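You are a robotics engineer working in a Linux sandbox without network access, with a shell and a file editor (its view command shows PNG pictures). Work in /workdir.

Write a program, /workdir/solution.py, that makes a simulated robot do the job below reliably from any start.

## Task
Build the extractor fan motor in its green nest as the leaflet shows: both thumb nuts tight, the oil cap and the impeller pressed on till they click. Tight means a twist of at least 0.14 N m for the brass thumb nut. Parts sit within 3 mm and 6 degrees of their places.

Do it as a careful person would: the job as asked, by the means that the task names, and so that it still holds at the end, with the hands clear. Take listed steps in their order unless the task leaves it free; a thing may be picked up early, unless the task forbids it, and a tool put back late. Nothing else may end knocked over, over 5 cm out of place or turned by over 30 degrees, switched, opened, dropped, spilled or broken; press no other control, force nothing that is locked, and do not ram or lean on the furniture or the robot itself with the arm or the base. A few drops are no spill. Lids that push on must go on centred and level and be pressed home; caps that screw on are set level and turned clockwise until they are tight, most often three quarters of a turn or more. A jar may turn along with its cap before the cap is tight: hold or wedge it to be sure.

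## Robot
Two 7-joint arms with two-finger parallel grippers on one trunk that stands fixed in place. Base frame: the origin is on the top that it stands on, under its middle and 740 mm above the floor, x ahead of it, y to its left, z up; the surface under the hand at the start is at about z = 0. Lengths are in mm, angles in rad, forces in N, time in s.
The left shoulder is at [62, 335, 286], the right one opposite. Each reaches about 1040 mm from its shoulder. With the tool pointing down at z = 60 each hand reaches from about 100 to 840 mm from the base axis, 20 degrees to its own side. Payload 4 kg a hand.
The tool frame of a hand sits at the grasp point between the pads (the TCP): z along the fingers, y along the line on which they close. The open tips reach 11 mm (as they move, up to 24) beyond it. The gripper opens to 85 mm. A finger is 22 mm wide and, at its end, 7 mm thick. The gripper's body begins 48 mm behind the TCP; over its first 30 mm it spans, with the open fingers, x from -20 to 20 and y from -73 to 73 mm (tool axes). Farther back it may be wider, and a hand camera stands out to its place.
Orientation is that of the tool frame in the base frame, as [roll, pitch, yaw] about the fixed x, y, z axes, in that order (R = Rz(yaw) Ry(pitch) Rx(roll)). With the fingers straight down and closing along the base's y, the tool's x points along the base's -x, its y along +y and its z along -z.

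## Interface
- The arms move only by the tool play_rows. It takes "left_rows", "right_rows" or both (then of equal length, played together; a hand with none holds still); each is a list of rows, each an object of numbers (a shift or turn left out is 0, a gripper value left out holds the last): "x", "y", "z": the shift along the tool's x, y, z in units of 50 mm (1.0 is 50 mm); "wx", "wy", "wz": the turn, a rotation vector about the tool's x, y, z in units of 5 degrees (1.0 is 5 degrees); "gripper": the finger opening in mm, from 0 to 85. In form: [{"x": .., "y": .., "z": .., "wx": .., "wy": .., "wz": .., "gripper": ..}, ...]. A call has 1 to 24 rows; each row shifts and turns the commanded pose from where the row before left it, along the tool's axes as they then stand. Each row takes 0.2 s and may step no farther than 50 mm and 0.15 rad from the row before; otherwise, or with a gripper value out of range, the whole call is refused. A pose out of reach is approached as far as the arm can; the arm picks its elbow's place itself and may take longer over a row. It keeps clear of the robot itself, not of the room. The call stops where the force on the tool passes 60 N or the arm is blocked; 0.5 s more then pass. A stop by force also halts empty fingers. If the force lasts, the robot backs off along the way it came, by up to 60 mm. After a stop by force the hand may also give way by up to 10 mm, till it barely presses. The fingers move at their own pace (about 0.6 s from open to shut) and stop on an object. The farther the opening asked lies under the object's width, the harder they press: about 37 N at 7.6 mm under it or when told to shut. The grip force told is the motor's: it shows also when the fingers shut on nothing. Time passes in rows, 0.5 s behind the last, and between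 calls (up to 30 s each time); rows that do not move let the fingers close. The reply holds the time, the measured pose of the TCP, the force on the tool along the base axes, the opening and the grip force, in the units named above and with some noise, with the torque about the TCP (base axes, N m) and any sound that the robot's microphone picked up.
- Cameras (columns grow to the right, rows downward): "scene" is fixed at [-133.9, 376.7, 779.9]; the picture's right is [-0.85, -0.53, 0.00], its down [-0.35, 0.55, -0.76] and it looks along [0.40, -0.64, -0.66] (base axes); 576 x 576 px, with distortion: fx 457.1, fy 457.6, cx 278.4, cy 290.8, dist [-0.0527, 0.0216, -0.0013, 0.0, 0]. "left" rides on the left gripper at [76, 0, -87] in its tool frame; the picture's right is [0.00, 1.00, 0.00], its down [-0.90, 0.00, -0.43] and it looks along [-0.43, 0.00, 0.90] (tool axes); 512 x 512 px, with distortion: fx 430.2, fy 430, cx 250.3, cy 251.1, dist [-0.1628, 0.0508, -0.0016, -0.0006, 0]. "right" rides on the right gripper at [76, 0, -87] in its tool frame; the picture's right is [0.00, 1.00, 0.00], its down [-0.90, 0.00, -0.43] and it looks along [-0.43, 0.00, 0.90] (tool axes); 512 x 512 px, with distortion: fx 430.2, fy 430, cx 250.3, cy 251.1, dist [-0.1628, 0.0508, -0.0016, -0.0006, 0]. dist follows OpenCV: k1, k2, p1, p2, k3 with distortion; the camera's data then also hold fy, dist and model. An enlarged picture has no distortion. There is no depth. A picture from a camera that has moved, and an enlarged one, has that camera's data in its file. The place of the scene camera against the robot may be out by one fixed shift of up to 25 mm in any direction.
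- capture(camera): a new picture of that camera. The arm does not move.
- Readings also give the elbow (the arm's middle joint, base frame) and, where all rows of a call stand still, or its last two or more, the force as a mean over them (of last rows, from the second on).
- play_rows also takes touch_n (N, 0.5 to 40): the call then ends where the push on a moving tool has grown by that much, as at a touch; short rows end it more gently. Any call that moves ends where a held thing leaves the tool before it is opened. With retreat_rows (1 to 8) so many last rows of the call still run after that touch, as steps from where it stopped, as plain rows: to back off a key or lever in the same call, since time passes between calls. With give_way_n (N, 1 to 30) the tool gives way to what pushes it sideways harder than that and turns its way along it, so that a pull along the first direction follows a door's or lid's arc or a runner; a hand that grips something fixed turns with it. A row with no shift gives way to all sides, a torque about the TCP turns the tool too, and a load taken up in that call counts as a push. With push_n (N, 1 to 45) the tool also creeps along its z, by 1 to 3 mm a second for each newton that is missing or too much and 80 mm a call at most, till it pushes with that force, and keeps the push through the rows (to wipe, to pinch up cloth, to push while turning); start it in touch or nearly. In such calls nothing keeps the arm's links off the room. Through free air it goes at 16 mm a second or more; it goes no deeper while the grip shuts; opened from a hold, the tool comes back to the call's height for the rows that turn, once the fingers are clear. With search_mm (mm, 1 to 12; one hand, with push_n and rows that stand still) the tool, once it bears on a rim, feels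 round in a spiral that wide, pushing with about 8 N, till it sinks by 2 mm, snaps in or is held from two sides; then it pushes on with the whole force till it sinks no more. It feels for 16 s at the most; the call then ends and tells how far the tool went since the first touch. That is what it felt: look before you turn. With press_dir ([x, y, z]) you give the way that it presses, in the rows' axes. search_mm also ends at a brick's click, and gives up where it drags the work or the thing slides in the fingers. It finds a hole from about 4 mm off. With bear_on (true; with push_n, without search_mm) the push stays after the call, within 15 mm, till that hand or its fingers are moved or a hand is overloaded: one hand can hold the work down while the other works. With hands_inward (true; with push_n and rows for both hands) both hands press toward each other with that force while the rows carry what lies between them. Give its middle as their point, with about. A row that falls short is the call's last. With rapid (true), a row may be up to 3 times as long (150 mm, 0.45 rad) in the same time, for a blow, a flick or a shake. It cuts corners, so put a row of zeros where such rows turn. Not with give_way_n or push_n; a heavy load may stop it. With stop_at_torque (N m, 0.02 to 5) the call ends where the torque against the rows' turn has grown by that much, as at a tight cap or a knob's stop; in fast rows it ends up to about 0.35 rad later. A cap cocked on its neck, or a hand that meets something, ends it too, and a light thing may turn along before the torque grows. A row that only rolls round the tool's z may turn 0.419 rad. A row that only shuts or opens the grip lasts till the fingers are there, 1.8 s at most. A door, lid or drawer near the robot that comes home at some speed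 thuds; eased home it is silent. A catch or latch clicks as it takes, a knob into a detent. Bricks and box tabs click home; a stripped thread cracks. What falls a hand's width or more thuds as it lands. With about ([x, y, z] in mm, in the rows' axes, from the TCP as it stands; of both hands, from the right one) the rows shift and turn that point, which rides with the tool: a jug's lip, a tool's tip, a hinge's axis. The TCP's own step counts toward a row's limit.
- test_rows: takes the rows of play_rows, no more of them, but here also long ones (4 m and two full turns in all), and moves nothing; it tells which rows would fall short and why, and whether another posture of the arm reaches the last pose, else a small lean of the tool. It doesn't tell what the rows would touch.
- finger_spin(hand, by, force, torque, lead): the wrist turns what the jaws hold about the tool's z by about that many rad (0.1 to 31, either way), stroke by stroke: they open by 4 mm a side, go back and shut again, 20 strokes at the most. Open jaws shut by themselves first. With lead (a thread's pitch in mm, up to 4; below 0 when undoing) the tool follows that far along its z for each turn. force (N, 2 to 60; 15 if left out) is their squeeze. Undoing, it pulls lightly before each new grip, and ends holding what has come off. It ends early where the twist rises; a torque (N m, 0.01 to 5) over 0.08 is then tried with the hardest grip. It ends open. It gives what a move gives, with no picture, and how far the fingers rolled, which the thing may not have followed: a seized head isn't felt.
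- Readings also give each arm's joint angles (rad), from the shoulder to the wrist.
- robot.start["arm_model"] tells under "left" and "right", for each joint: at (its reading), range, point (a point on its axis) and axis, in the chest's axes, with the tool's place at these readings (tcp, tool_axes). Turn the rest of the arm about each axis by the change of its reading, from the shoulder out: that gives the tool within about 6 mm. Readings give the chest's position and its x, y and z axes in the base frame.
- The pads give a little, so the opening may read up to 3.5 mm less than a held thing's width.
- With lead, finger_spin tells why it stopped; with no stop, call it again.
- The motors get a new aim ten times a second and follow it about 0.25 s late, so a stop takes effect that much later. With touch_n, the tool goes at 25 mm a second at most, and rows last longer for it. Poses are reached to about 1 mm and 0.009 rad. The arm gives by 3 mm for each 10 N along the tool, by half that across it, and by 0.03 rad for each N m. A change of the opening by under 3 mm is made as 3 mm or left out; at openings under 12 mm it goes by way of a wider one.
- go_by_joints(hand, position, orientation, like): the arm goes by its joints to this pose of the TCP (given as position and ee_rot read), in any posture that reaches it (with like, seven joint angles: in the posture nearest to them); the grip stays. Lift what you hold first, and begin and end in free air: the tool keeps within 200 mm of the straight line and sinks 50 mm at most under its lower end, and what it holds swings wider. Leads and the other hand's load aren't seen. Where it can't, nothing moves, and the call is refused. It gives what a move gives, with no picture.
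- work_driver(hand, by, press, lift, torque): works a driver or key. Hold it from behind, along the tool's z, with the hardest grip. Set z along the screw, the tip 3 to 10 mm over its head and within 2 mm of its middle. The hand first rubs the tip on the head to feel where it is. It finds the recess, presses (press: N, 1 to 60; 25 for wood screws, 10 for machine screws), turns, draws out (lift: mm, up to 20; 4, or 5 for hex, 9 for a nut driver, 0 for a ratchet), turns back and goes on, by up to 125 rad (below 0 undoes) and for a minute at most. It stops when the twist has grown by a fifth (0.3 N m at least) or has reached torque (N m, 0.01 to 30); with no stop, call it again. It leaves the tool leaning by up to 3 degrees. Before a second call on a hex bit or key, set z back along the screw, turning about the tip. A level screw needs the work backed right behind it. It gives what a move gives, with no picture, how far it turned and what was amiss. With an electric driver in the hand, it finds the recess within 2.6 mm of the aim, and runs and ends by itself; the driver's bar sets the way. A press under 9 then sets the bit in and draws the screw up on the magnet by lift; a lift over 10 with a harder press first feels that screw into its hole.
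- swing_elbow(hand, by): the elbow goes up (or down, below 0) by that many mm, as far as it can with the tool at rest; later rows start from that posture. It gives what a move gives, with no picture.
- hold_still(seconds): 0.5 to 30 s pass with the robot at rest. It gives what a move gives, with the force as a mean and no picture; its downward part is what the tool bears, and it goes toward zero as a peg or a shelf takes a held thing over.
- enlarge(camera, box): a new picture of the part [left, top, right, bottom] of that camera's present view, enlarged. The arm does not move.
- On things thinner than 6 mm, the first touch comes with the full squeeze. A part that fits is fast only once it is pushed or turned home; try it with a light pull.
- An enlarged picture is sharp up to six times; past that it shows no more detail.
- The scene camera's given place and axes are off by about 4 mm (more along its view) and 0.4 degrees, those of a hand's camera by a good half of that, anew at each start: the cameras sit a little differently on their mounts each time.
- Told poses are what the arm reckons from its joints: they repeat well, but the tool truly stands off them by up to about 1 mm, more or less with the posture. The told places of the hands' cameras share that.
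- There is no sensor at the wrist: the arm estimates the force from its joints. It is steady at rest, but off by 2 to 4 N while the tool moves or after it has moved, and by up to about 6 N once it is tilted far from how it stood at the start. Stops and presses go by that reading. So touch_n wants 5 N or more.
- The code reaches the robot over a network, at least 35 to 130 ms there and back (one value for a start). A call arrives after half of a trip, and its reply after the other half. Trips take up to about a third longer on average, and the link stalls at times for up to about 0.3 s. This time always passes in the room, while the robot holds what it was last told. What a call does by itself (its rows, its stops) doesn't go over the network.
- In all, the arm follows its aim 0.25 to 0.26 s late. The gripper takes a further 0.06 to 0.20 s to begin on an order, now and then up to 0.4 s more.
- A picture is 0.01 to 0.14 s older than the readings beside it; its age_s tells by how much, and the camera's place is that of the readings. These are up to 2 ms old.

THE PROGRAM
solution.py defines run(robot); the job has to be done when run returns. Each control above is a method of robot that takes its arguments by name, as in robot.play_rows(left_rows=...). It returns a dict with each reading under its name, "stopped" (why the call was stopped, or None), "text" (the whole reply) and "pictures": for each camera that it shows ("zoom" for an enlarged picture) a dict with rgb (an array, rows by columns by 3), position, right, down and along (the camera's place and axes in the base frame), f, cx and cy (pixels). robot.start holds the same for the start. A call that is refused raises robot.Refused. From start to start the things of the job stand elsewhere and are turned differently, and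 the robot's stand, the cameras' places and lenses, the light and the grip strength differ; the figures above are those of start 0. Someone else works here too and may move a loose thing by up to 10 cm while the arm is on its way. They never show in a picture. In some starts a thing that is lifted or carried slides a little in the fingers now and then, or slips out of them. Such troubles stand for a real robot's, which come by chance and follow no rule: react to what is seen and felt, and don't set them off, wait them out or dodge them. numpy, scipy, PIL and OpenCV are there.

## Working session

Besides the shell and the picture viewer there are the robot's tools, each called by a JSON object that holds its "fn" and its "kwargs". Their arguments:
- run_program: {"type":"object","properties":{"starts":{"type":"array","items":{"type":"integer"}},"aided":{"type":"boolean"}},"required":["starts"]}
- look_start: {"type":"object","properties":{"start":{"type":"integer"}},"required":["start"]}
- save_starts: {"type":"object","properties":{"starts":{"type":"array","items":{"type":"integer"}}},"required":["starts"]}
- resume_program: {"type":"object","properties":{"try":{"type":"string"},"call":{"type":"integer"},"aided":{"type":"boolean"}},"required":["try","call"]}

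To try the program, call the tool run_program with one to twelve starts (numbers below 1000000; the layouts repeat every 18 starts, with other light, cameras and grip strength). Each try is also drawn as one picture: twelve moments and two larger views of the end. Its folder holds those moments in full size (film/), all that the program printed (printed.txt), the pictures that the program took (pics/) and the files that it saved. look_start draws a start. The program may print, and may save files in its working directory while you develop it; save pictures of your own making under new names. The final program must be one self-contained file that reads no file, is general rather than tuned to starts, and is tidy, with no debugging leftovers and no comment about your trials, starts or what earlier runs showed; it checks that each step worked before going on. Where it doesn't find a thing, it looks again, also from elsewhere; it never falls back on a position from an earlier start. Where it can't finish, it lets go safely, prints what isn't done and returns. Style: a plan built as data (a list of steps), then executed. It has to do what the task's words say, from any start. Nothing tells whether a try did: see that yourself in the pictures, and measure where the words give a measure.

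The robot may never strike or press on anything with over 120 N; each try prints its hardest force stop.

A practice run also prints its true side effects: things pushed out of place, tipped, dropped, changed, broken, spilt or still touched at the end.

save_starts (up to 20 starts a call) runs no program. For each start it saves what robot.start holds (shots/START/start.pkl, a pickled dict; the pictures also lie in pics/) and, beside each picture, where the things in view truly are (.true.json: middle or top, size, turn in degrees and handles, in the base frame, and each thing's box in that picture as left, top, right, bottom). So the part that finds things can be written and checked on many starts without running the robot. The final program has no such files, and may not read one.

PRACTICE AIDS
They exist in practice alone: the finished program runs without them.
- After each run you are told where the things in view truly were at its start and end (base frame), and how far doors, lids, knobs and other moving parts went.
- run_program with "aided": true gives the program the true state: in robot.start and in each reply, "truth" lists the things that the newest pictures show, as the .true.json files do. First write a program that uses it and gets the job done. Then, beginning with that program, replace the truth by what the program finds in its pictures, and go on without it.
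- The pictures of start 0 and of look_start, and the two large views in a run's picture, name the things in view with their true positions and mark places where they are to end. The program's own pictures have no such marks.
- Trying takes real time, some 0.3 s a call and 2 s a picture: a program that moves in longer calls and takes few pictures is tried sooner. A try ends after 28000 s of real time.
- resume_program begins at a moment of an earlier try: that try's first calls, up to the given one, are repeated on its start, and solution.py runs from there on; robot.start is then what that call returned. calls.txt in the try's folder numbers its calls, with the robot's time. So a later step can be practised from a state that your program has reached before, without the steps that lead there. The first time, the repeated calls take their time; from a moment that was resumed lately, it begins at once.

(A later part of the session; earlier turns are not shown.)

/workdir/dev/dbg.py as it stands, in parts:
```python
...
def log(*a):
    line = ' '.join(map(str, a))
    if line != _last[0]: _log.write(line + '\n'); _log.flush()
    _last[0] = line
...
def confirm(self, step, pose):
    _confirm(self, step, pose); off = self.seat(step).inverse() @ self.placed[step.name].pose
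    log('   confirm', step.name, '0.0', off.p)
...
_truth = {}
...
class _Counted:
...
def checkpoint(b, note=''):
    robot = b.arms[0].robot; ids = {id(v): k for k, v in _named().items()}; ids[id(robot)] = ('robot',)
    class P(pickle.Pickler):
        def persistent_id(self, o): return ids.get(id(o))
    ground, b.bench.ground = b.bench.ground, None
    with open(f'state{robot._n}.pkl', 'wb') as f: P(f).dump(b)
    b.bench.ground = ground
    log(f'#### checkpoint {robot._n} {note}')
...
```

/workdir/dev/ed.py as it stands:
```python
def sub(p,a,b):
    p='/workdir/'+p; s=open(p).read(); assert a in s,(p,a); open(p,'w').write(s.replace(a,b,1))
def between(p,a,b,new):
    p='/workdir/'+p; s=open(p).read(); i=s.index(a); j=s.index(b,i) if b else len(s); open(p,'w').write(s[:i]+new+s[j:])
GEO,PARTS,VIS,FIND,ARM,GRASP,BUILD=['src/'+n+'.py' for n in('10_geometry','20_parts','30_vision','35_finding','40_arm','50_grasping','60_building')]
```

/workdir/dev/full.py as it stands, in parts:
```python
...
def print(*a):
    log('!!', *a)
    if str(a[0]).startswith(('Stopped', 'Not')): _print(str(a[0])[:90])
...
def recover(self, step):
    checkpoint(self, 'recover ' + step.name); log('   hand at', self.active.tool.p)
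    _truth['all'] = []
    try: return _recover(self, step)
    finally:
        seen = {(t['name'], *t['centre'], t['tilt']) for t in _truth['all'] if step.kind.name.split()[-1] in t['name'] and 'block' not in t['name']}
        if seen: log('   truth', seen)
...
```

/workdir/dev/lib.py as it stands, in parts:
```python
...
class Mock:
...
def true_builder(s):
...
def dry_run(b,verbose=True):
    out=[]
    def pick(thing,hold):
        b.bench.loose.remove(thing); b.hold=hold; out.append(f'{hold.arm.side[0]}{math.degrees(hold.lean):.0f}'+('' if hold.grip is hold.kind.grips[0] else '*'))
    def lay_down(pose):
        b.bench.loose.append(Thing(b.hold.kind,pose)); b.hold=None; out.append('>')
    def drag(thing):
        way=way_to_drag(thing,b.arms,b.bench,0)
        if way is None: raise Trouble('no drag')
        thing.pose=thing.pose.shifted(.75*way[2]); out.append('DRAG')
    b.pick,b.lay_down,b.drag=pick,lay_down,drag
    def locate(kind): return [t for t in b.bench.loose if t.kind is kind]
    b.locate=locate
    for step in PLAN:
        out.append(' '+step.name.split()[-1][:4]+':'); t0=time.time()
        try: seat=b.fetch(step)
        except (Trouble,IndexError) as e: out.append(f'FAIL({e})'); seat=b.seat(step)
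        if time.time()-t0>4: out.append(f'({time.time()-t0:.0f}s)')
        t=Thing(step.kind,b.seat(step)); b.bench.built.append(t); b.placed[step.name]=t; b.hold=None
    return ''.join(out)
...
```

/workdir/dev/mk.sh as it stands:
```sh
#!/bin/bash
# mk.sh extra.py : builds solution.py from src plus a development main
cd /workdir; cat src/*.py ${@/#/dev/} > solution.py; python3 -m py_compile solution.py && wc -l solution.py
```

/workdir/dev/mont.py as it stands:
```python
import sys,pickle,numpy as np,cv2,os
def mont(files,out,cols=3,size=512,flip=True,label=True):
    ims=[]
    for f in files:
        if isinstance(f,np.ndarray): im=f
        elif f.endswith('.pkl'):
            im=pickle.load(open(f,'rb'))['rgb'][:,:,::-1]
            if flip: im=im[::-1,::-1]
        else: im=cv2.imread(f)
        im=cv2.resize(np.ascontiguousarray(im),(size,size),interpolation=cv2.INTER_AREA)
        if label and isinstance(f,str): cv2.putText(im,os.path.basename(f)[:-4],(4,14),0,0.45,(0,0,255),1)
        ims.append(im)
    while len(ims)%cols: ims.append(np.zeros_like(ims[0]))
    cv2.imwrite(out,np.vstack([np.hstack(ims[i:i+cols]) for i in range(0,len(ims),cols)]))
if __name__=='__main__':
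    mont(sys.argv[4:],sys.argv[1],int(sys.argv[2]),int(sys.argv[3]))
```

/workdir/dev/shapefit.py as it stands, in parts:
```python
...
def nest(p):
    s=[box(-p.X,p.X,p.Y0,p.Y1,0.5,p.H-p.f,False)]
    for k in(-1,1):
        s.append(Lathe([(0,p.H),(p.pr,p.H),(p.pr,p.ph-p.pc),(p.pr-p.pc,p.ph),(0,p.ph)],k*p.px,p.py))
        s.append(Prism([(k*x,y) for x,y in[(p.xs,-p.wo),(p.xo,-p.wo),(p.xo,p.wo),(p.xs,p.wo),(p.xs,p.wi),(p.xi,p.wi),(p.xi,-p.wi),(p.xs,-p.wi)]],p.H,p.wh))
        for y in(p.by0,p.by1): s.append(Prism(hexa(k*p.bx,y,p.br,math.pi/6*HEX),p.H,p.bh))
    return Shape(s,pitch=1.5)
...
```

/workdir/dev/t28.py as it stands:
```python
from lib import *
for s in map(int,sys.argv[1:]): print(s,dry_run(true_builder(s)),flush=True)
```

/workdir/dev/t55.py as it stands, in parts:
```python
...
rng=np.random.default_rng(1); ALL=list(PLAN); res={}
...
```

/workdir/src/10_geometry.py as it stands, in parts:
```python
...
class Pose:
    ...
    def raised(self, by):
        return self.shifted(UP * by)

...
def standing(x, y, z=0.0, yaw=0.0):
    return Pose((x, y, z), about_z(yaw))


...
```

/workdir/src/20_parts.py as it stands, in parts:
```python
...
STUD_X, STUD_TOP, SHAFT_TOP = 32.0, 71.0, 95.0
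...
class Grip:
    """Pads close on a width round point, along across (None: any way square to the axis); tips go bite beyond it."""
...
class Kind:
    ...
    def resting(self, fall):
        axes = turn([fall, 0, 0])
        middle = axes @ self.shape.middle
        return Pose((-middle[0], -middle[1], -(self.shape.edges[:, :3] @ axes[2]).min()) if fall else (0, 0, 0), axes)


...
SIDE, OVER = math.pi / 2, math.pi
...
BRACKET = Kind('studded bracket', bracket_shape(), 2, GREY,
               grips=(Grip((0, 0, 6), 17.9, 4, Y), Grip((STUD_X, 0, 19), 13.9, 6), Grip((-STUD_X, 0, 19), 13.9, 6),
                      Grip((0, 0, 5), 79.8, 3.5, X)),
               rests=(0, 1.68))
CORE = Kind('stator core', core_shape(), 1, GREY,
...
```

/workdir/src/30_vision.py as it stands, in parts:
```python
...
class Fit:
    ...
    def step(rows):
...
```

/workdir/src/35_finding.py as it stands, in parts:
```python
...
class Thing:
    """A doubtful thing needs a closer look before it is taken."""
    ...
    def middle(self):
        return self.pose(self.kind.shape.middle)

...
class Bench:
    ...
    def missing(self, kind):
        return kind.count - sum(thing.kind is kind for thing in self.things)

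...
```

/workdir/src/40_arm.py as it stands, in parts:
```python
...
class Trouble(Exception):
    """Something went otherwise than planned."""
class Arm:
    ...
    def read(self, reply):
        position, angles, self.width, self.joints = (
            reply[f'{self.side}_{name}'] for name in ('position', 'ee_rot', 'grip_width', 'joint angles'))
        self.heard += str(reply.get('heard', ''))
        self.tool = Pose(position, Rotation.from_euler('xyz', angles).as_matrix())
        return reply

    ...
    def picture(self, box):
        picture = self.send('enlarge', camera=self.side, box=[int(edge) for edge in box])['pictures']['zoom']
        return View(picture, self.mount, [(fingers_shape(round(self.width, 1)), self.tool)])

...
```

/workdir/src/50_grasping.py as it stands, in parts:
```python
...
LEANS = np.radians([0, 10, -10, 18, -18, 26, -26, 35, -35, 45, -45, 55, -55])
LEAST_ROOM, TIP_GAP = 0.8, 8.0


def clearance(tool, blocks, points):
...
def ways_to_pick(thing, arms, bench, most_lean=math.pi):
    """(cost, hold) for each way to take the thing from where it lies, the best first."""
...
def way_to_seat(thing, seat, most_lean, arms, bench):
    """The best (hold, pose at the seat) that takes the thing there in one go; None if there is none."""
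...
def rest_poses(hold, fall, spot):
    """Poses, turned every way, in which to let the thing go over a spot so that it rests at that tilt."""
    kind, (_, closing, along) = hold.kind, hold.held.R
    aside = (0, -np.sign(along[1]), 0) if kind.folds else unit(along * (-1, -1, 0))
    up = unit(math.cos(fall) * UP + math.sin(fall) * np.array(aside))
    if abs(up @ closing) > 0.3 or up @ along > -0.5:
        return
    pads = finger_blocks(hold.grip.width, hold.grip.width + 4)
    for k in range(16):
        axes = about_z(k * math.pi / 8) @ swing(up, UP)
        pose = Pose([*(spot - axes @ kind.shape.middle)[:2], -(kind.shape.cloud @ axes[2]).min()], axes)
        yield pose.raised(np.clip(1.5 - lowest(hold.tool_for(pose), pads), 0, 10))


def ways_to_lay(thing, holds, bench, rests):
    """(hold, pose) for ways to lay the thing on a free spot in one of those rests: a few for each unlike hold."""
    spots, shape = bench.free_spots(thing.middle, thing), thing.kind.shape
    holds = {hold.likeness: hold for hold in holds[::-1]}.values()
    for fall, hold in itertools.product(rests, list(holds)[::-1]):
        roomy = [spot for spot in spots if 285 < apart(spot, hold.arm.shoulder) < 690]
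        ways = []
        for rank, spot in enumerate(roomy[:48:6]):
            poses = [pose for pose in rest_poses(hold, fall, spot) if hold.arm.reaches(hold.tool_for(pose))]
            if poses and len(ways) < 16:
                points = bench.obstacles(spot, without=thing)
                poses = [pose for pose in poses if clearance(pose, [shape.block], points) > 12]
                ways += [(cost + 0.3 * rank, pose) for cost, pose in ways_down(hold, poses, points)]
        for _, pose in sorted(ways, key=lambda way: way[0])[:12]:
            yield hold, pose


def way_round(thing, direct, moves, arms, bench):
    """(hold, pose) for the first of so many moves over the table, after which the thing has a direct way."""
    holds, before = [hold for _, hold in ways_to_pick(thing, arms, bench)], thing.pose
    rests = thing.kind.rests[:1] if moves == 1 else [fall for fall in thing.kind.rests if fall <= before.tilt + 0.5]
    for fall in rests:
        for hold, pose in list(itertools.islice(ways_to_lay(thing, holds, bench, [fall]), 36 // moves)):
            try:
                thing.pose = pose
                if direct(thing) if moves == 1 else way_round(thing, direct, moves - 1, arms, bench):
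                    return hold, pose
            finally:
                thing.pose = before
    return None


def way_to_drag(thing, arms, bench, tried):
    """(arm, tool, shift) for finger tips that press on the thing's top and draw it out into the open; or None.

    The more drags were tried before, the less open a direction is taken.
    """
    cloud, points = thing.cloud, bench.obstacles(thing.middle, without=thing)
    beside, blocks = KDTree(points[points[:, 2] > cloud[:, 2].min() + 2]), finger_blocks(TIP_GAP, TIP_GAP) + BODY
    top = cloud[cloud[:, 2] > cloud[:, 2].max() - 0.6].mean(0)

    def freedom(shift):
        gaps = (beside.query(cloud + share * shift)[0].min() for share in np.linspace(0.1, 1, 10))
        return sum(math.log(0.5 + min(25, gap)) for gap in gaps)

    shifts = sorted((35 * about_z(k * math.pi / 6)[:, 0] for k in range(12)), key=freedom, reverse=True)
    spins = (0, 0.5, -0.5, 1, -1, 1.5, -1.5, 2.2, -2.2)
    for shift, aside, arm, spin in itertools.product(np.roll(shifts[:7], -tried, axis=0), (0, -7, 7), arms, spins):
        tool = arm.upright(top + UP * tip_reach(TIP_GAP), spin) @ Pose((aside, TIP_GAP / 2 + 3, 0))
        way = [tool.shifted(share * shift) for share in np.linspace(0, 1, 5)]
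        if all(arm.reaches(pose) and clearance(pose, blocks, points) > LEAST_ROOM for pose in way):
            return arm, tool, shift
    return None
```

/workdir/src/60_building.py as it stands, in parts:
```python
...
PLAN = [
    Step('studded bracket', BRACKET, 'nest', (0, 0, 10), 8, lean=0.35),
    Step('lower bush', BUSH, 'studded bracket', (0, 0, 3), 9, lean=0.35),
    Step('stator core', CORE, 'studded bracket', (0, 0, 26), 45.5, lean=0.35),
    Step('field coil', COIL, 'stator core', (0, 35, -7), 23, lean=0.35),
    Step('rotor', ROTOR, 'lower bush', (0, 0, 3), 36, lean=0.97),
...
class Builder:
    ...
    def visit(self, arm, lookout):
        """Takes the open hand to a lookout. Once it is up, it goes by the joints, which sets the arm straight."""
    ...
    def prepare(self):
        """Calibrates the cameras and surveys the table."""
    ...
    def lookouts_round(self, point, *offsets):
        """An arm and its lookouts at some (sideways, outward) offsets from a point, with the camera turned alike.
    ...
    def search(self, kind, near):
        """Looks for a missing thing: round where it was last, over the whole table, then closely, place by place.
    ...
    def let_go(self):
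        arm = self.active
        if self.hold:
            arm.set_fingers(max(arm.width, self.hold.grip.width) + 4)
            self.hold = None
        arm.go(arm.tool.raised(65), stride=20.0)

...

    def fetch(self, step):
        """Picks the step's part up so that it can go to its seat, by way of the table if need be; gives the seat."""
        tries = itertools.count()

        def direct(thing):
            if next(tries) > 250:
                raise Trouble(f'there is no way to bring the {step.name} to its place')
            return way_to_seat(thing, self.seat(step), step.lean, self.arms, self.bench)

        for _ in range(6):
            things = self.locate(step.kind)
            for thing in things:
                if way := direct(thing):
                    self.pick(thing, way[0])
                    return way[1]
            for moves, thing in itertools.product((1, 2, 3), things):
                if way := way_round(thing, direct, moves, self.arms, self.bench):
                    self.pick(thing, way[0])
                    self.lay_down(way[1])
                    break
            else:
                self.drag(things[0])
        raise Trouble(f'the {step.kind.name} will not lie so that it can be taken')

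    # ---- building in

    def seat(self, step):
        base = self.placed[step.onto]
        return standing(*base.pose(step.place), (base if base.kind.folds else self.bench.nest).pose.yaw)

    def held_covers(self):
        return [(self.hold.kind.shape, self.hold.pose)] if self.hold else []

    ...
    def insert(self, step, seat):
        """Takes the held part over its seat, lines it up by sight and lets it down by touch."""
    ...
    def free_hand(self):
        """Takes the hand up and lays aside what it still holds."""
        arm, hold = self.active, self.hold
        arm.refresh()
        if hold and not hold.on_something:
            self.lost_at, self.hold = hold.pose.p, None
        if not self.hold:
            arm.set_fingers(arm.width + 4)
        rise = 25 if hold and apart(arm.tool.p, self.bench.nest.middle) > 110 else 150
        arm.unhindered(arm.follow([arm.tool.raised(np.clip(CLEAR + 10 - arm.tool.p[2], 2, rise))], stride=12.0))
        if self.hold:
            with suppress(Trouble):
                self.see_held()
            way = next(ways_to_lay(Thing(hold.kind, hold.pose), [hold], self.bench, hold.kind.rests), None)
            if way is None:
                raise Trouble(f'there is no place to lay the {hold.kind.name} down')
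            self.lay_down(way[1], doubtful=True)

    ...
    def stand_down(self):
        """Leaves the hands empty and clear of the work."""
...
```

```bash
cd /workdir/dev && cat > x.py <<'E'
from ed import *
sub(PARTS,"""                      Grip((0, 0, 5), 79.8, 3.5, X)),
""","""                      Grip((0, 0, 5), 79.8, 3.5, X), Grip((STUD_X, 0, 45), 4.8, 3), Grip((-STUD_X, 0, 45), 4.8, 3)),
""")
sub(GRASP,"up @ along > -0.5:","up @ along > -0.45:")
sub(GRASP,"for rank, spot in enumerate(roomy[:48:6]):","for rank, spot in enumerate(roomy[k] for k in SPOTS_TRIED if k < len(roomy)):")
sub(GRASP,"LEAST_ROOM, TIP_GAP = 0.8, 8.0\n","LEAST_ROOM, TIP_GAP = 0.8, 8.0\nSPOTS_TRIED = [k * (k + 5) for k in range(14)]\n")
between(GRASP,"def way_round(","def way_to_drag(",'''def way_round(thing, direct, moves, arms, bench):
    """(hold, pose) for the first of so many moves over the table, after which the thing has a direct way."""
    most_lean, before = 1.1 if moves == 1 else math.pi, thing.pose
    holds = [hold for _, hold in ways_to_pick(thing, arms, bench, most_lean)]
    rests = thing.kind.rests[:1] if moves == 1 else [fall for fall in thing.kind.rests if fall <= before.tilt + 0.5]
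    for fall in rests:
        for hold, pose in list(itertools.islice(ways_to_lay(thing, holds, bench, [fall]), 36 // moves)):
            try:
                thing.pose = pose
                if direct(thing) if moves == 1 else way_round(thing, direct, moves - 1, arms, bench):
                    return hold, pose
            finally:
                thing.pose = before
    return None


def way_aside(thing, holds, bench):
    """(hold, pose) that takes the thing out into the open, as nearly upright as it can be set down; or None."""
    return next(ways_to_lay(thing, holds, bench, thing.kind.rests), None)


''')
between(BUILD,"    def fetch(self, step):","    # ---- building in",'''    def fetch(self, step):
        """Picks the step's part up so that it can go to its seat, by way of the table if need be; gives the seat."""
        def direct(thing):
            return way_to_seat(thing, self.seat(step), step.lean, self.arms, self.bench)

        def detours(things):
            for moves, thing in itertools.product((1, 2), things):
                yield thing, way_round(thing, direct, moves, self.arms, self.bench)
            for thing in things:
                holds = [hold for _, hold in ways_to_pick(thing, self.arms, self.bench)]
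                yield thing, way_aside(thing, holds, self.bench)

        for _ in range(6):
            things = self.locate(step.kind)
            for thing in things:
                if way := direct(thing):
                    self.pick(thing, way[0])
                    return way[1]
            for thing, way in detours(things):
                if way:
                    self.pick(thing, way[0])
                    self.lay_down(way[1])
                    break
            else:
                self.drag(things[0])
        raise Trouble(f'the {step.kind.name} will not lie so that it can be taken')

''')
sub(BUILD,"way = next(ways_to_lay(Thing(hold.kind, hold.pose), [hold], self.bench, hold.kind.rests), None)","way = way_aside(Thing(hold.kind, hold.pose), [hold], self.bench)")
E
python3 x.py
python3 - <<'E'
import re
s=open('/workdir/dev/lib.py').read()
s=s.replace("        b.bench.loose.append(Thing(b.hold.kind,pose)); b.hold=None; out.append('>')","        b.bench.spent.append(pose(b.hold.kind.shape.middle)); b.bench.loose.append(Thing(b.hold.kind,pose)); b.hold=None; out.append('>')")
s=s.replace("        out.append(' '+step.name.split()[-1][:4]+':'); t0=time.time()","        out.append(' '+step.name.split()[-1][:4]+':'); t0=time.time(); b.bench.spent=[]")
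s=s.replace("('' if hold.grip is hold.kind.grips[0] else '*')","('' if hold.grip is hold.kind.grips[0] else '*%d'%hold.kind.grips.index(hold.grip))")
open('/workdir/dev/lib.py','w').write(s)
E
cat > t58.py <<'E'
from lib import *
ALL=list(PLAN); rng=np.random.default_rng(int(sys.argv[1]))
for s in map(int,sys.argv[2:]):
    b=true_builder(s); B=b.bench; t=next((t for t in B.loose if t.kind is BRACKET),None)
    if t is None: continue
    t.pose=standing(*t.middle[:2],0,rng.uniform(0,6.28))@BRACKET.resting(1.68)
    PLAN[:]=ALL[:1]; t0=time.time(); r=dry_run(b); PLAN[:]=ALL
    print(s,r[:110],f'{time.time()-t0:.0f}s',flush=True)
E
(OMP_NUM_THREADS=1 timeout 550 python3 t58.py 1 0 1 2 3 4 5 > ../tmp/a.txt 2>&1 &) ; OMP_NUM_THREADS=1 timeout 550 python3 t58.py 2 6 8 9 10 12 13 14 15; cat ../tmp/a.txt
```

```text
6  brac:r61*4>r0(5s) 5s
8  brac:r61*4>r0*1(9s) 9s
9  brac:l122*2>l114*1>l106*1>l106*1>DRAGDRAGFAIL(the studded bracket will not lie so that it can be taken)(45s) 45s
10  brac:r61*4>r0 2s
12  brac:r96*2>l61*4>r0(6s) 6s
13  brac:r122*1>r51*4>r0(10s) 10s
14  brac:r61*4>r0(6s) 6s
15  brac:r61*4>r0 3s
0  brac:r96*1>l61*5>r18*1(5s) 5s
1  brac:r114*1>l61*5>l18*1(6s) 6s
2  brac:r61*4>r0 3s
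3  brac:r96*1>l61*4>r0(6s) 6s
4  brac:r61*4>r0(5s) 5s
5  brac:r61*4>r0 4s
```

```bash
cd /workdir/dev && (OMP_NUM_THREADS=1 timeout 570 python3 t28.py 0 1 2 3 4 5 6 7 8 9 10 11 12 13 14 15 16 17 > ../tmp/dry_new.txt 2>&1 &) ; OMP_NUM_THREADS=1 timeout 570 python3 t55.py > ../tmp/t55.txt; tail -22 ../tmp/t55.txt | cut -c1-120; cat ../tmp/dry_old1.txt ../tmp/dry_old2.txt > ../tmp/o.txt; sed 's/\*[0-9]/*/g; s/([0-9]*s)//g' ../tmp/dry_new.txt | diff ../tmp/o.txt - | cut -c1-220
```

```text
10 first thumb nut 1.6  nut:r80>r55>r0 3s
10 first thumb nut 3.1  nut:r145>r55>r0(5s) 5s
10 upper bush 1.6  bush:r45>r0 1s
10 upper bush 1.2  bush:r35>r0 1s
10 upper bush 3.1  bush:r145>r55>r0 3s
10 felt ring 1.6  ring:r55>r0 1s
10 oil cap 1.6  cap:r55>r0 1s
10 oil cap 3.1  cap:r145>r55>r0 3s
('studded bracket', 1.7) 2 1 1
('field coil', 1.6) 2 1 1
('rotor', 1.6) 1 0 0
('spacer', 1.6) 1 2 1
('bridge bracket', 1.6) 2 1d 2
('bridge bracket', 3.1) 2 3 2
('first thumb nut', 1.6) 2 2 2
('first thumb nut', 3.1) 2 2 2
('upper bush', 1.6) 2 2 1
('upper bush', 1.2) 1 1 1
('upper bush', 3.1) 2 2 2
('felt ring', 1.6) 2 2 1
('oil cap', 1.6) 2 2 1
('oil cap', 3.1) 2 2 2
10c10
< 9  brac:r35*>r0 bush:r0 core:r0 coil:l0 roto:r10 spac:l0 brac:r0 nut:r0 nut:r35>r0 bush:r0 ring:r0 cap:r18>r0 impe:r0
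---
> 9  brac:r35*>r0* bush:r0 core:r0 coil:l0 roto:r10 spac:l0 brac:r0 nut:r0 nut:r35>r0 bush:r0 ring:r0 cap:r18>r0 impe:r0
15,18d14
< 14  brac:r18* bush:r0 core:r0 coil:r0 roto:r10 spac:l0 brac:l10 nut:r0 nut:r0 bush:r0 ring:r0 cap:r0 impe:r0
< 15  brac:r0 bush:l0 core:l18 coil:r0 roto:r0 spac:r0 brac:l18 nut:r0 nut:r0 bush:r0 ring:r0 cap:r18>r0 impe:r0
< 16  brac:r0 bush:r0 core:r35>r0 coil:r10>r0 roto:r0 spac:r0 brac:r0 nut:r0 nut:r0 bush:r0 ring:r0 cap:r26>r0 impe:r0
< 17  brac:r0 bush:r0 core:r0 coil:r0 roto:r0 spac:r0 brac:r18 nut:r0 nut:r18>r0 bush:r10>r0 ring:r0 cap:r35>r0 impe:r0
```

```bash
cd /workdir/dev && sleep 100; cut -c1-200 ../tmp/dry_new.txt; grep bridge ../tmp/t55.txt | head -6
```

```text
0  brac:r0 bush:r0 core:r0 coil:r35>r0 roto:r0 spac:r0 brac:r18 nut:l0 nut:r0 bush:r0 ring:r0 cap:l0 impe:r0
1  brac:r10*2 bush:r0 core:r10 coil:r0 roto:r0 spac:r26>r0 brac:r0 nut:l0 nut:r35>r0 bush:r18>r0 ring:r35>r0 cap:r0 impe:r0
2  brac:l18*1 bush:r0 core:r0 coil:l0 roto:r0 spac:r0 brac:r0 nut:r0 nut:r18>r0 bush:r0 ring:r0 cap:r10>r0 impe:r0
3  brac:r0*1 bush:r10 core:r0 coil:r35>l0 roto:r0 spac:r0 brac:r35>r0 nut:r0 nut:r26>r0 bush:r0 ring:r0 cap:r0 impe:r0
4  brac:l10*2 bush:r0 core:r0 coil:l0 roto:r0 spac:l0 brac:r0*1 nut:r0 nut:r18>r0 bush:r0 ring:r0 cap:r0 impe:r0
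5  brac:r0*1 bush:r0 core:r18*1 coil:r0 roto:r0 spac:r0 brac:r0 nut:r55>r0 nut:r10>r0 bush:r10>r0 ring:r0 cap:r26>r0 impe:r0
6  brac:r0 bush:l10 core:r0 coil:r26>r0 roto:r0 spac:r10>r0 brac:r0 nut:r0 nut:r0 bush:r35>r0 ring:r0 cap:r35>r0 impe:r0
7  brac:r0 bush:l10 core:r0 coil:r0 roto:r0 spac:r0 brac:r10 nut:r0 nut:l0 bush:r35>r0 ring:r0 cap:FAIL(list index out of range) impe:r0
8  brac:r0 bush:r0 core:r35>r0 coil:r0 roto:r0 spac:r0 brac:r18 nut:r0 nut:r0 bush:r0 ring:r0 cap:r0 impe:r0
9  brac:r35*2>r0*1(7s) bush:r0 core:r0 coil:l0 roto:r10 spac:l0 brac:r0 nut:r0 nut:r35>r0 bush:r0 ring:r0 cap:r18>r0 impe:r0
10  brac:r18*2 bush:r0 core:r0 coil:r0 roto:r0 spac:r0 brac:r0 nut:r0 nut:r0 bush:r26>r0 ring:r10>r0 cap:r0 impe:r0
11  brac:FAIL(list index out of range) bush:r0 core:r18 coil:r0>r0 roto:r0 spac:r0 brac:l18 nut:r0 nut:r10>r0 bush:FAIL(list index out of range) ring:r35>r0 cap:r0 impe:r0
12  brac:r0*1 bush:r0 core:r0 coil:r0 roto:r0 spac:r10>r0 brac:l18*1 nut:l0 nut:r0 bush:r0 ring:l0 cap:r0 impe:r0
13  brac:r10*1 bush:r0 core:r0 coil:r0 roto:r0 spac:r0 brac:r0 nut:r26>r0 nut:r10>r0 bush:r0 ring:r35>r0 cap:r26>r0 impe:r0
14  brac:r18*1 bush:r0 core:r0 coil:r0 roto:r10 spac:l0 brac:l10 nut:r0 nut:r0 bush:r0 ring:r0 cap:r0 impe:r0
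15  brac:r0 bush:l0 core:l18 coil:r0 roto:r0 spac:r0 brac:l18 nut:r0 nut:r0 bush:r0 ring:r0 cap:r18>r0 impe:r0
16  brac:r0 bush:r0 core:r35>r0 coil:r10>r0 roto:r0 spac:r0 brac:r0 nut:r0 nut:r0 bush:r0 ring:r0 cap:r26>r0 impe:r0
17  brac:r0 bush:r0 core:r0 coil:r0 roto:r0 spac:r0 brac:r18 nut:r0 nut:r18>r0 bush:r10>r0 ring:r0 cap:r35>r0 impe:r0
0 bridge bracket 1.6  brac:r72*1>l55*1>r0 3s
0 bridge bracket 3.1  brac:r145*1>r55*1>r0 4s
6 bridge bracket 1.6  brac:DRAGr55*1>r0 3s
6 bridge bracket 3.1  brac:r180>r145*1>r55*1>r0(5s) 5s
10 bridge bracket 1.6  brac:r90*1>r55*1>r0 3s
10 bridge bracket 3.1  brac:r145*1>r55*1>r0 4s
```

```bash
cd /workdir/dev && cat dbg.py | cut -c1-220; ls e*.py
```

```text
# ---- development hooks
import pickle, time, sys
np.set_printoptions(precision=2, suppress=True, linewidth=200)
_fit, _n, _log = fit, [0], open('log.txt', 'w')
_last, _cands, _cal = [''], [], []
def log(*a):
    line = ' '.join(map(str, a))
    if line != _last[0]: _log.write(line + '\n'); _log.flush()
    _last[0] = line
def keep(name, view, **more):
    pickle.dump(dict(rgb=view.rgb, p=view.camera.p, R=view.camera.R, f=view.f, c=view.centre, **more), open(name+'.pkl','wb'))
def fit(bodies, pose, views, slack, tilt, spin, covers=(), span=0.0, pivot=None, rough=False):
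    r = _fit(bodies, pose, views, slack, tilt, spin, covers, span, pivot, rough)
    who = sys._getframe(1).f_code.co_name
    if who == '<genexpr>' or who == '<listcomp>': who = sys._getframe(3).f_code.co_name
    if who == 'refit': who = sys._getframe(2).f_code.co_name
    names = [sys._getframe(k).f_code.co_name for k in range(1, 4)]
    if 'settled' in names: _cands.append(r); return r
    if 'calibrate' in names: _cal.append(r.score); return r
    if who not in ('check', 'calibrate', 'best', 'identify'):
        _n[0] += 1
        B = [(bodies, Pose())] if isinstance(bodies, Shape) else bodies
        name = next((k.name for k in KINDS if k.shape is B[0][0]), 'shaft end') + (f'+{len(B)-1}' if len(B) > 1 else '')
        log(f'  fit{_n[0]:03d} {who} {name} score {r.score:.2f} moved', r.pose(B[0][0].middle) - pose(B[0][0].middle), 'turned', np.degrees(turn_of(r.pose.R @ pose.R.T)), 'at', r.pose.p)
        v = views[0]
        im = cv2.resize((255*(v.rgb[:, :, ::-1]/255.)**.8).astype(np.uint8), None, fx=1.5, fy=1.5, interpolation=cv2.INTER_CUBIC)
        pts, _ = v.visible([(s, r.pose @ p) for s, p in B], covers)
        for u in (v.project(pts)+.5)*1.5-.5:
            i, j = int(round(u[0])), int(round(u[1])); im[j:j+2, i:i+2] = (255, 0, 255)
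        cv2.imwrite(f'fit{_n[0]:03d}.jpg', im)
        names = [next((k.name for k in KINDS if k.shape is s), None) for s, _ in B]
        tool = v.covers[0][1] if v.covers else Pose()
        keep(f'fit{_n[0]:03d}', v, tool=(tool.p, tool.R), w=_w[0], start=(pose.p, pose.R), end=(r.pose.p, r.pose.R), bodies=[(n, p.p, p.R) for n, (_, p) in zip(names, B)],
             covers=[(next((k.name for k in KINDS if k.shape is s), None), p.p, p.R) for s, p in covers])
    return r
_w, _read, _t = [85.], Arm.read, {}
def read(self, reply):
    _read(self, reply); _w[0] = self.width
    if reply.get('stopped'): log(f'  t={reply["t"]:.1f}', reply['stopped'].split(';')[0][11:90])
    for line in reply['text'].splitlines():
        if 'sound' in line or 'heard' in line: log(f'  t={reply["t"]:.1f}', line)
    return reply
Arm.read = read
def traced(cls, name):
    f = getattr(cls, name)
    def g(self, *a, **k):
        t = time.time()
        what = [getattr(x, 'name', None) or getattr(getattr(x, 'kind', None), 'name', '') for x in a]
        more = ''
        for x in a:
            if isinstance(x, Hold): more += f' {x.arm.side} lean {math.degrees(x.lean):.0f} w {x.grip.width} open {x.opening}'
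            if isinstance(x, np.ndarray): more += f' {x.round()}'
            if isinstance(x, Thing): more += f' at {x.middle.round()} tilt {math.degrees(x.pose.tilt):.0f}'
        log(f'{name} {what[0] if what else ""}{more} [{t-_t0:.0f}s]')
        return f(self, *a, **k)
    setattr(cls, name, g)
_t0 = time.time()
for _name in ('pick', 'lay_down', 'insert', 'search', 'inspect', 'drag', 'prepare', 'recover', 'screw', 'press', 'confirm'):
    if hasattr(Builder, _name): traced(Builder, _name)
_calibrate = Arm.calibrate
def calibrate(self):
    _cal.clear(); r = _calibrate(self); log('   calibrate', self.side, round(max(_cal), 2), self.mount.p); return r
Arm.calibrate = calibrate
_slide = Builder.slide_down
def slide_down(self, seat, path, short):
    log('   hover', self.hold.pose.p - seat.p); r = _slide(self, seat, path, short); log('   gap', r, self.hold.pose.p - seat.p); return r
Builder.slide_down = slide_down
_confirm = Builder.confirm
def confirm(self, step, pose):
    _confirm(self, step, pose); off = self.seat(step).inverse() @ self.placed[step.name].pose
    log('   confirm', step.name, '0.0', off.p)
Builder.confirm = confirm
_update, _u = Bench.update, [0]
def update(self, views):
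    _u[0] += 1
    for k, v in enumerate(views): keep(f'sv{k}' if _u[0] == 1 else f'look{_u[0]}_{k}', v)
    before = list(self.things)
    _update(self, views)
    log('  update: new', [(t.kind.name, t.middle.round().tolist(), round(math.degrees(t.pose.tilt))) for t in self.things if t not in before] if _u[0] > 1 else '', 'gone', [t.kind.name for t in before if t not in self.th
Bench.update = update

_identify, _i = Bench.identify, [0]
def identify(self, kind, views, centre, reach):
    _i[0] += 1; t = time.time()
    true = [(x['centre'], x['tilt'], x['yaw']) for x in _truth.get('now', []) if kind.name.split()[-1] in x['name'] and 'block' not in x['name'] and np.linalg.norm((x['centre'] - centre)[:2]) < 110]
    for k, v in enumerate(views): keep(f'id{_i[0]:02d}_{k}', v, kind=kind.name, centre=centre, true=true, things=[(x.kind.name, x.pose.p, x.pose.R, x in self.fixed) for x in self.things])
    r = _identify(self, kind, views, centre, reach)
    top = sorted(_cands, key=lambda s: -s.evidence)[:1]; _cands.clear()
    log(f'  id{_i[0]:02d} {r}', [(s.pose(kind.shape.middle).round().tolist(), round(math.degrees(s.pose.tilt)), round(s.score, 2)) for s in top], 'true', true, f'{time.time()-t:.0f}s')
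    return r
Bench.identify = identify
_truth = {}
def _named():
    g = globals(); out = {}
    for k in KINDS:
        out[('kind', k.name)] = k
        for i, x in enumerate(k.grips): out[('grip', k.name, i)] = x
    for s in PLAN: out[('step', s.name)] = s
    for n, c in g.items():
        if isinstance(c, type) and c.__module__ == Pose.__module__: out[('class', n)] = c
    return out
class _Counted:
    def __init__(self, robot, n=0): self._r, self._n = robot, n
    def __getattr__(self, name):
        f = getattr(self._r, name)
        if not callable(f) or isinstance(f, type): return f
        def g(*a, **k):
            r = f(*a, **k); self._n += 1; return r
        return g
def checkpoint(b, note=''):
    robot = b.arms[0].robot; ids = {id(v): k for k, v in _named().items()}; ids[id(robot)] = ('robot',)
    class P(pickle.Pickler):
        def persistent_id(self, o): return ids.get(id(o))
    ground, b.bench.ground = b.bench.ground, None
    with open(f'state{robot._n}.pkl', 'wb') as f: P(f).dump(b)
    b.bench.ground = ground
    log(f'#### checkpoint {robot._n} {note}')
def restore(robot, path):
    robot = _Counted(robot, int(path.split('state')[-1][:-4])); names = _named(); names[('robot',)] = robot
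    class U(pickle.Unpickler):
        def persistent_load(self, k): return names[k]
    b = U(open(path, 'rb')).load(); b.bench.ground = Bench([]).ground; _u[0] = 1
    return b
e1.py
e10.py
e11.py
e12.py
e13.py
e14.py
e2.py
e3.py
e4.py
e5.py
e6.py
e7.py
e8.py
e9.py
ed.py
```

```bash
cd /workdir/dev && cat > e15.py <<'E'

# ---- topple parts on purpose, forget them, and see them found and stood up again
def run(robot):
    b = Builder(_Counted(robot)); b.prepare(); B = b.bench
    def true(kind, note):
        arm, looks = b.lookouts_round(near[0], (0, 60)); b.visit(arm, looks[0]); arm.picture([0, 0, 512, 512])
        log('!! TRUE', note, [(t['centre'], t['tilt']) for t in _truth['now'] if kind.name.split()[-1] in t['name'] and kind.name[:3] in t['name']])
    real = b.seat
    b.seat = lambda step: real(step) if step is PLAN[0] else B.nest.pose.raised(100)
    for step, falls in ((PLAN[11], (SIDE, OVER)), (PLAN[6], (SIDE,)), (PLAN[0], (1.68,))):
        kind = step.kind; _truth['t0'] = time.time(); B.spent, b.searched, b.drags = [], [], 0
        try:
            for fall in falls:
                thing = b.locate(kind)[0]
                way = next(ways_to_lay(thing, [h for _, h in ways_to_pick(thing, b.arms, B)], B, [fall]), None)
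                if way is None: log('!! no way to topple', kind.name, fall); break
                b.pick(thing, way[0]); b.lay_down(way[1]); near = [way[1](kind.shape.middle)]; true(kind, f'{kind.name} laid {fall:.1f}')
            B.loose = [t for t in B.loose if t.kind is not kind]; b.lost_at = near[0]; B.spent = []
            checkpoint(b.__class__.__new__(b.__class__) if False else b, kind.name) if False else None
            for attempt in range(4):
                try:
                    b.recover(step) if False else (b.free_hand(), B.missing(kind) and b.search(kind, near[0]))
                    seat = b.fetch(step)
                    if kind is BRACKET:
                        pose = b.insert(step, seat); b.let_go(); b.confirm(step, pose); log('!! bracket in')
                    else:
                        b.free_hand(); near = [[t for t in B.loose if t.kind is kind][0].middle]; true(kind, f'{kind.name} at the end')
                    break
                except Trouble as t: log('!!', kind.name, t)
        except Exception:
            import traceback; log('!! Error', traceback.format_exc()); b.free_hand()
    b.stand_down()
E
./mk.sh dbg.py full.py e15.py
```

```text
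2347 solution.py
```

{"fn": "run_program", "kwargs": {"starts": [432,435,440,442], "aided": true}}

```text
start 432: the program ran to its end; ended at 1023 s after 629 calls; force stops 0; side effects: none; picture: runs/048_start432/film.png
truly, at the start (base frame, mm): studded bracket middle [230.0, 68.0, 36.0], turned 180.0 degrees; bronze bush middle [345.0, 81.0, 9.0], turned 72.0 degrees; stator core middle [280.0, -47.0, 8.0], turned -59.0 degrees; field coil middle [50.0, -159.0, 17.0], turned 110.0 degrees; small cage rotor middle [499.0, -333.0, 48.0], turned -114.0 degrees; shaft spacer middle [344.0, -300.0, 5.0], turned 107.0 degrees; bridge bracket middle [170.0, -193.0, 14.0], turned 86.0 degrees; bronze bush middle [178.0, -66.0, 9.0], turned 2.0 degrees; felt oil ring middle [380.0, -33.0, 4.0], turned 169.0 degrees; brass thumb nut middle [268.0, -268.0, 10.0], turned 167.0 degrees; brass thumb nut middle [432.0, -258.0, 10.0], turned 50.0 degrees; oil cap middle [236.0, -223.0, 10.0], turned -115.0 degrees; impeller middle [464.0, 6.0, 12.0], turned -167.0 degrees; yellow duster middle [471.0, -728.0, 21.0], its own corners [[562.0, -642.0, 1.0], [478.0, -707.0, 2.0], [535.0, -848.0, 1.0], [363.0, -685.0, 1.0]], 25% lying open; rotor block middle [470.0, -105.0, 10.0], turned -90.0 degrees; domed wire guard middle [355.0, 227.0, 30.0], turned -90.0 degrees
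truly, at the end (base frame, mm): studded bracket middle [325.0, -154.0, 46.0], turned -90.0 degrees; bronze bush middle [345.0, 81.0, 9.0], turned 72.0 degrees; stator core middle [280.0, -47.0, 8.0], turned -59.0 degrees; field coil middle [50.0, -159.0, 17.0], turned 110.0 degrees; small cage rotor middle [499.0, -333.0, 48.0], turned -114.0 degrees; shaft spacer middle [344.0, -300.0, 5.0], turned 107.0 degrees; bridge bracket middle [160.0, -201.0, 14.0], turned 112.0 degrees; bronze bush middle [178.0, -66.0, 9.0], turned 2.0 degrees; felt oil ring middle [380.0, -33.0, 4.0], turned 169.0 degrees; brass thumb nut middle [268.0, -268.0, 10.0], turned 167.0 degrees; brass thumb nut middle [432.0, -258.0, 10.0], turned 50.0 degrees; oil cap middle [475.0, -271.0, 13.0], turned -103.0 degrees; impeller middle [464.0, 6.0, 12.0], turned -167.0 degrees; domed wire guard middle [355.0, 227.0, 30.0], turned -90.0 degrees; push-on retainer middle [200.0, 291.0, 8.0], turned -90.0 degrees; push-on retainer middle [200.0, 244.0, 8.0], turned -90.0 degrees

start 435: the program ran to its end; ended at 723 s after 449 calls; force stops 0; side effects: none; picture: runs/048_start435/film.png
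truly, at the start (base frame, mm): studded bracket middle [148.0, -13.0, 36.0], turned 46.0 degrees; bronze bush middle [271.0, -252.0, 9.0], turned 53.0 degrees; stator core middle [302.0, -47.0, 8.0], turned 164.0 degrees; field coil middle [155.0, -247.0, 17.0], turned 86.0 degrees; small cage rotor middle [541.0, 29.0, 48.0], turned -87.0 degrees; shaft spacer middle [494.0, -209.0, 5.0], turned 97.0 degrees; bridge bracket middle [162.0, -390.0, 14.0], turned -10.0 degrees; bronze bush middle [514.0, -242.0, 9.0], turned 93.0 degrees; felt oil ring middle [411.0, -372.0, 4.0], turned -12.0 degrees; brass thumb nut middle [187.0, -330.0, 10.0], turned -97.0 degrees; brass thumb nut middle [330.0, -267.0, 10.0], turned -113.0 degrees; oil cap middle [363.0, -335.0, 10.0], turned 156.0 degrees; impeller middle [505.0, -324.0, 12.0], turned -149.0 degrees; extractor motor leaflet middle [714.0, -173.0, 133.0], turned -90.0 degrees; rotor block middle [520.0, -155.0, 10.0], turned -90.0 degrees; chrome trim ring middle [565.0, 160.0, 5.0], turned -90.0 degrees
truly, at the end (base frame, mm): studded bracket middle [375.0, -205.0, 46.0], turned 90.0 degrees; bronze bush middle [271.0, -252.0, 9.0], turned 53.0 degrees; stator core middle [302.0, -47.0, 8.0], turned 164.0 degrees; field coil middle [155.0, -247.0, 17.0], turned 86.0 degrees; small cage rotor middle [541.0, 29.0, 48.0], turned -87.0 degrees; shaft spacer middle [494.0, -209.0, 5.0], turned 97.0 degrees; bridge bracket middle [420.0, 18.0, 14.0], turned 68.0 degrees; bronze bush middle [514.0, -242.0, 9.0], turned 93.0 degrees; felt oil ring middle [411.0, -372.0, 4.0], turned -12.0 degrees; brass thumb nut middle [187.0, -330.0, 10.0], turned -97.0 degrees; brass thumb nut middle [330.0, -267.0, 10.0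], turned -113.0 degrees; oil cap middle [441.0, -62.0, 10.0], turned 92.0 degrees; impeller middle [505.0, -324.0, 12.0], turned -149.0 degrees; push-on retainer middle [250.0, 241.0, 8.0], turned -90.0 degrees; domed wire guard middle [405.0, 177.0, 30.0], turned -90.0 degrees; push-on retainer middle [250.0, 194.0, 8.0], turned -90.0 degrees

start 440: the program ran to its end; ended at 680 s after 396 calls; force stops 0; side effects: none; picture: runs/048_start440/film.png
truly, at the start (base frame, mm): studded bracket middle [230.0, 25.0, 36.0], turned 94.0 degrees; bronze bush middle [161.0, -101.0, 9.0], turned 169.0 degrees; stator core middle [98.0, -189.0, 8.0], turned -111.0 degrees; field coil middle [460.0, 52.0, 17.0], turned 6.0 degrees; small cage rotor middle [426.0, -12.0, 48.0], turned 71.0 degrees; shaft spacer middle [343.0, 18.0, 5.0], turned -3.0 degrees; bridge bracket middle [203.0, -225.0, 14.0], turned -92.0 degrees; bronze bush middle [311.0, -305.0, 9.0], turned -105.0 degrees; felt oil ring middle [490.0, -347.0, 4.0], turned 140.0 degrees; brass thumb nut middle [226.0, -140.0, 10.0], turned -94.0 degrees; brass thumb nut middle [307.0, -44.0, 10.0], turned 76.0 degrees; oil cap middle [265.0, -185.0, 10.0], turned -88.0 degrees; impeller middle [482.0, -231.0, 12.0], turned -93.0 degrees; extractor motor leaflet middle [652.0, -127.0, 133.0], turned -91.0 degrees; rotor block middle [470.0, -105.0, 10.0], turned -90.0 degrees; domed wire guard middle [355.0, 227.0, 30.0], turned -90.0 degrees
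truly, at the end (base frame, mm): studded bracket middle [325.0, -155.0, 46.0], turned 90.0 degrees; bronze bush middle [161.0, -101.0, 9.0], turned 169.0 degrees; stator core middle [98.0, -189.0, 8.0], turned -111.0 degrees; field coil middle [460.0, 52.0, 17.0], turned 6.0 degrees; small cage rotor middle [426.0, -12.0, 48.0], turned 71.0 degrees; shaft spacer middle [343.0, 18.0, 5.0], turned -3.0 degrees; bridge bracket middle [199.0, -240.0, 14.0], turned -45.0 degrees; bronze bush middle [311.0, -305.0, 9.0], turned -105.0 degrees; felt oil ring middle [490.0, -347.0, 4.0], turned 140.0 degrees; brass thumb nut middle [226.0, -140.0, 10.0], turned -94.0 degrees; brass thumb nut middle [307.0, -44.0, 10.0], turned 76.0 degrees; oil cap middle [440.0, -320.0, 10.0], turned 144.0 degrees; impeller middle [482.0, -231.0, 12.0], turned -93.0 degrees; domed wire guard middle [355.0, 227.0, 30.0], turned -90.0 degrees; push-on retainer middle [200.0, 244.0, 8.0], turned -90.0 degrees; centre cap middle [200.0, 170.0, 10.0], turned -90.0 degrees

start 442: the program ran to its end; ended at 533 s after 335 calls; force stops 0; side effects: none; picture: runs/048_start442/film.png
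truly, at the start (base frame, mm): studded bracket middle [206.0, -378.0, 36.0], turned -143.0 degrees; bronze bush middle [259.0, -567.0, 9.0], turned -14.0 degrees; stator core middle [438.0, -591.0, 8.0], turned 159.0 degrees; field coil middle [416.0, -360.0, 17.0], turned 121.0 degrees; small cage rotor middle [323.0, -365.0, 48.0], turned 5.0 degrees; shaft spacer middle [246.0, -618.0, 5.0], turned 117.0 degrees; bridge bracket middle [45.0, -639.0, 14.0], turned 118.0 degrees; bronze bush middle [210.0, -293.0, 9.0], turned -36.0 degrees; felt oil ring middle [97.0, -547.0, 4.0], turned -23.0 degrees; brass thumb nut middle [511.0, -716.0, 10.0], turned -89.0 degrees; brass thumb nut middle [210.0, -536.0, 10.0], turned 109.0 degrees; oil cap middle [222.0, -714.0, 10.0], turned 141.0 degrees; impeller middle [419.0, -710.0, 12.0], turned -105.0 degrees; small fan motor middle [511.0, -80.0, 60.0], turned -90.0 degrees; rotor block middle [470.0, -505.0, 10.0], turned -90.0 degrees; motor shell middle [511.0, 35.0, 20.0], turned -90.0 degrees
truly, at the end (base frame, mm): studded bracket middle [325.0, -555.0, 46.0], turned -89.0 degrees; bronze bush middle [259.0, -567.0, 9.0], turned -14.0 degrees; stator core middle [438.0, -591.0, 8.0], turned 159.0 degrees; field coil middle [416.0, -360.0, 17.0], turned 121.0 degrees; small cage rotor middle [323.0, -365.0, 48.0], turned 5.0 degrees; shaft spacer middle [246.0, -618.0, 5.0], turned 117.0 degrees; bridge bracket middle [279.0, -700.0, 14.0], turned -23.0 degrees; bronze bush middle [210.0, -293.0, 9.0], turned -36.0 degrees; felt oil ring middle [97.0, -547.0, 4.0], turned -23.0 degrees; brass thumb nut middle [511.0, -716.0, 10.0], turned -89.0 degrees; brass thumb nut middle [210.0, -536.0, 10.0],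 turned 109.0 degrees; oil cap middle [160.0, -680.0, 10.0], turned 119.0 degrees; impeller middle [419.0, -710.0, 12.0], turned -105.0 degrees; dished wire guard middle [355.0, 283.0, 27.0], turned -90.0 degrees; propeller vane middle [524.0, 255.0, 18.0], turned 0.0 degrees; vane rack middle [513.0, 255.0, 10.0], turned -90.0 degrees
```

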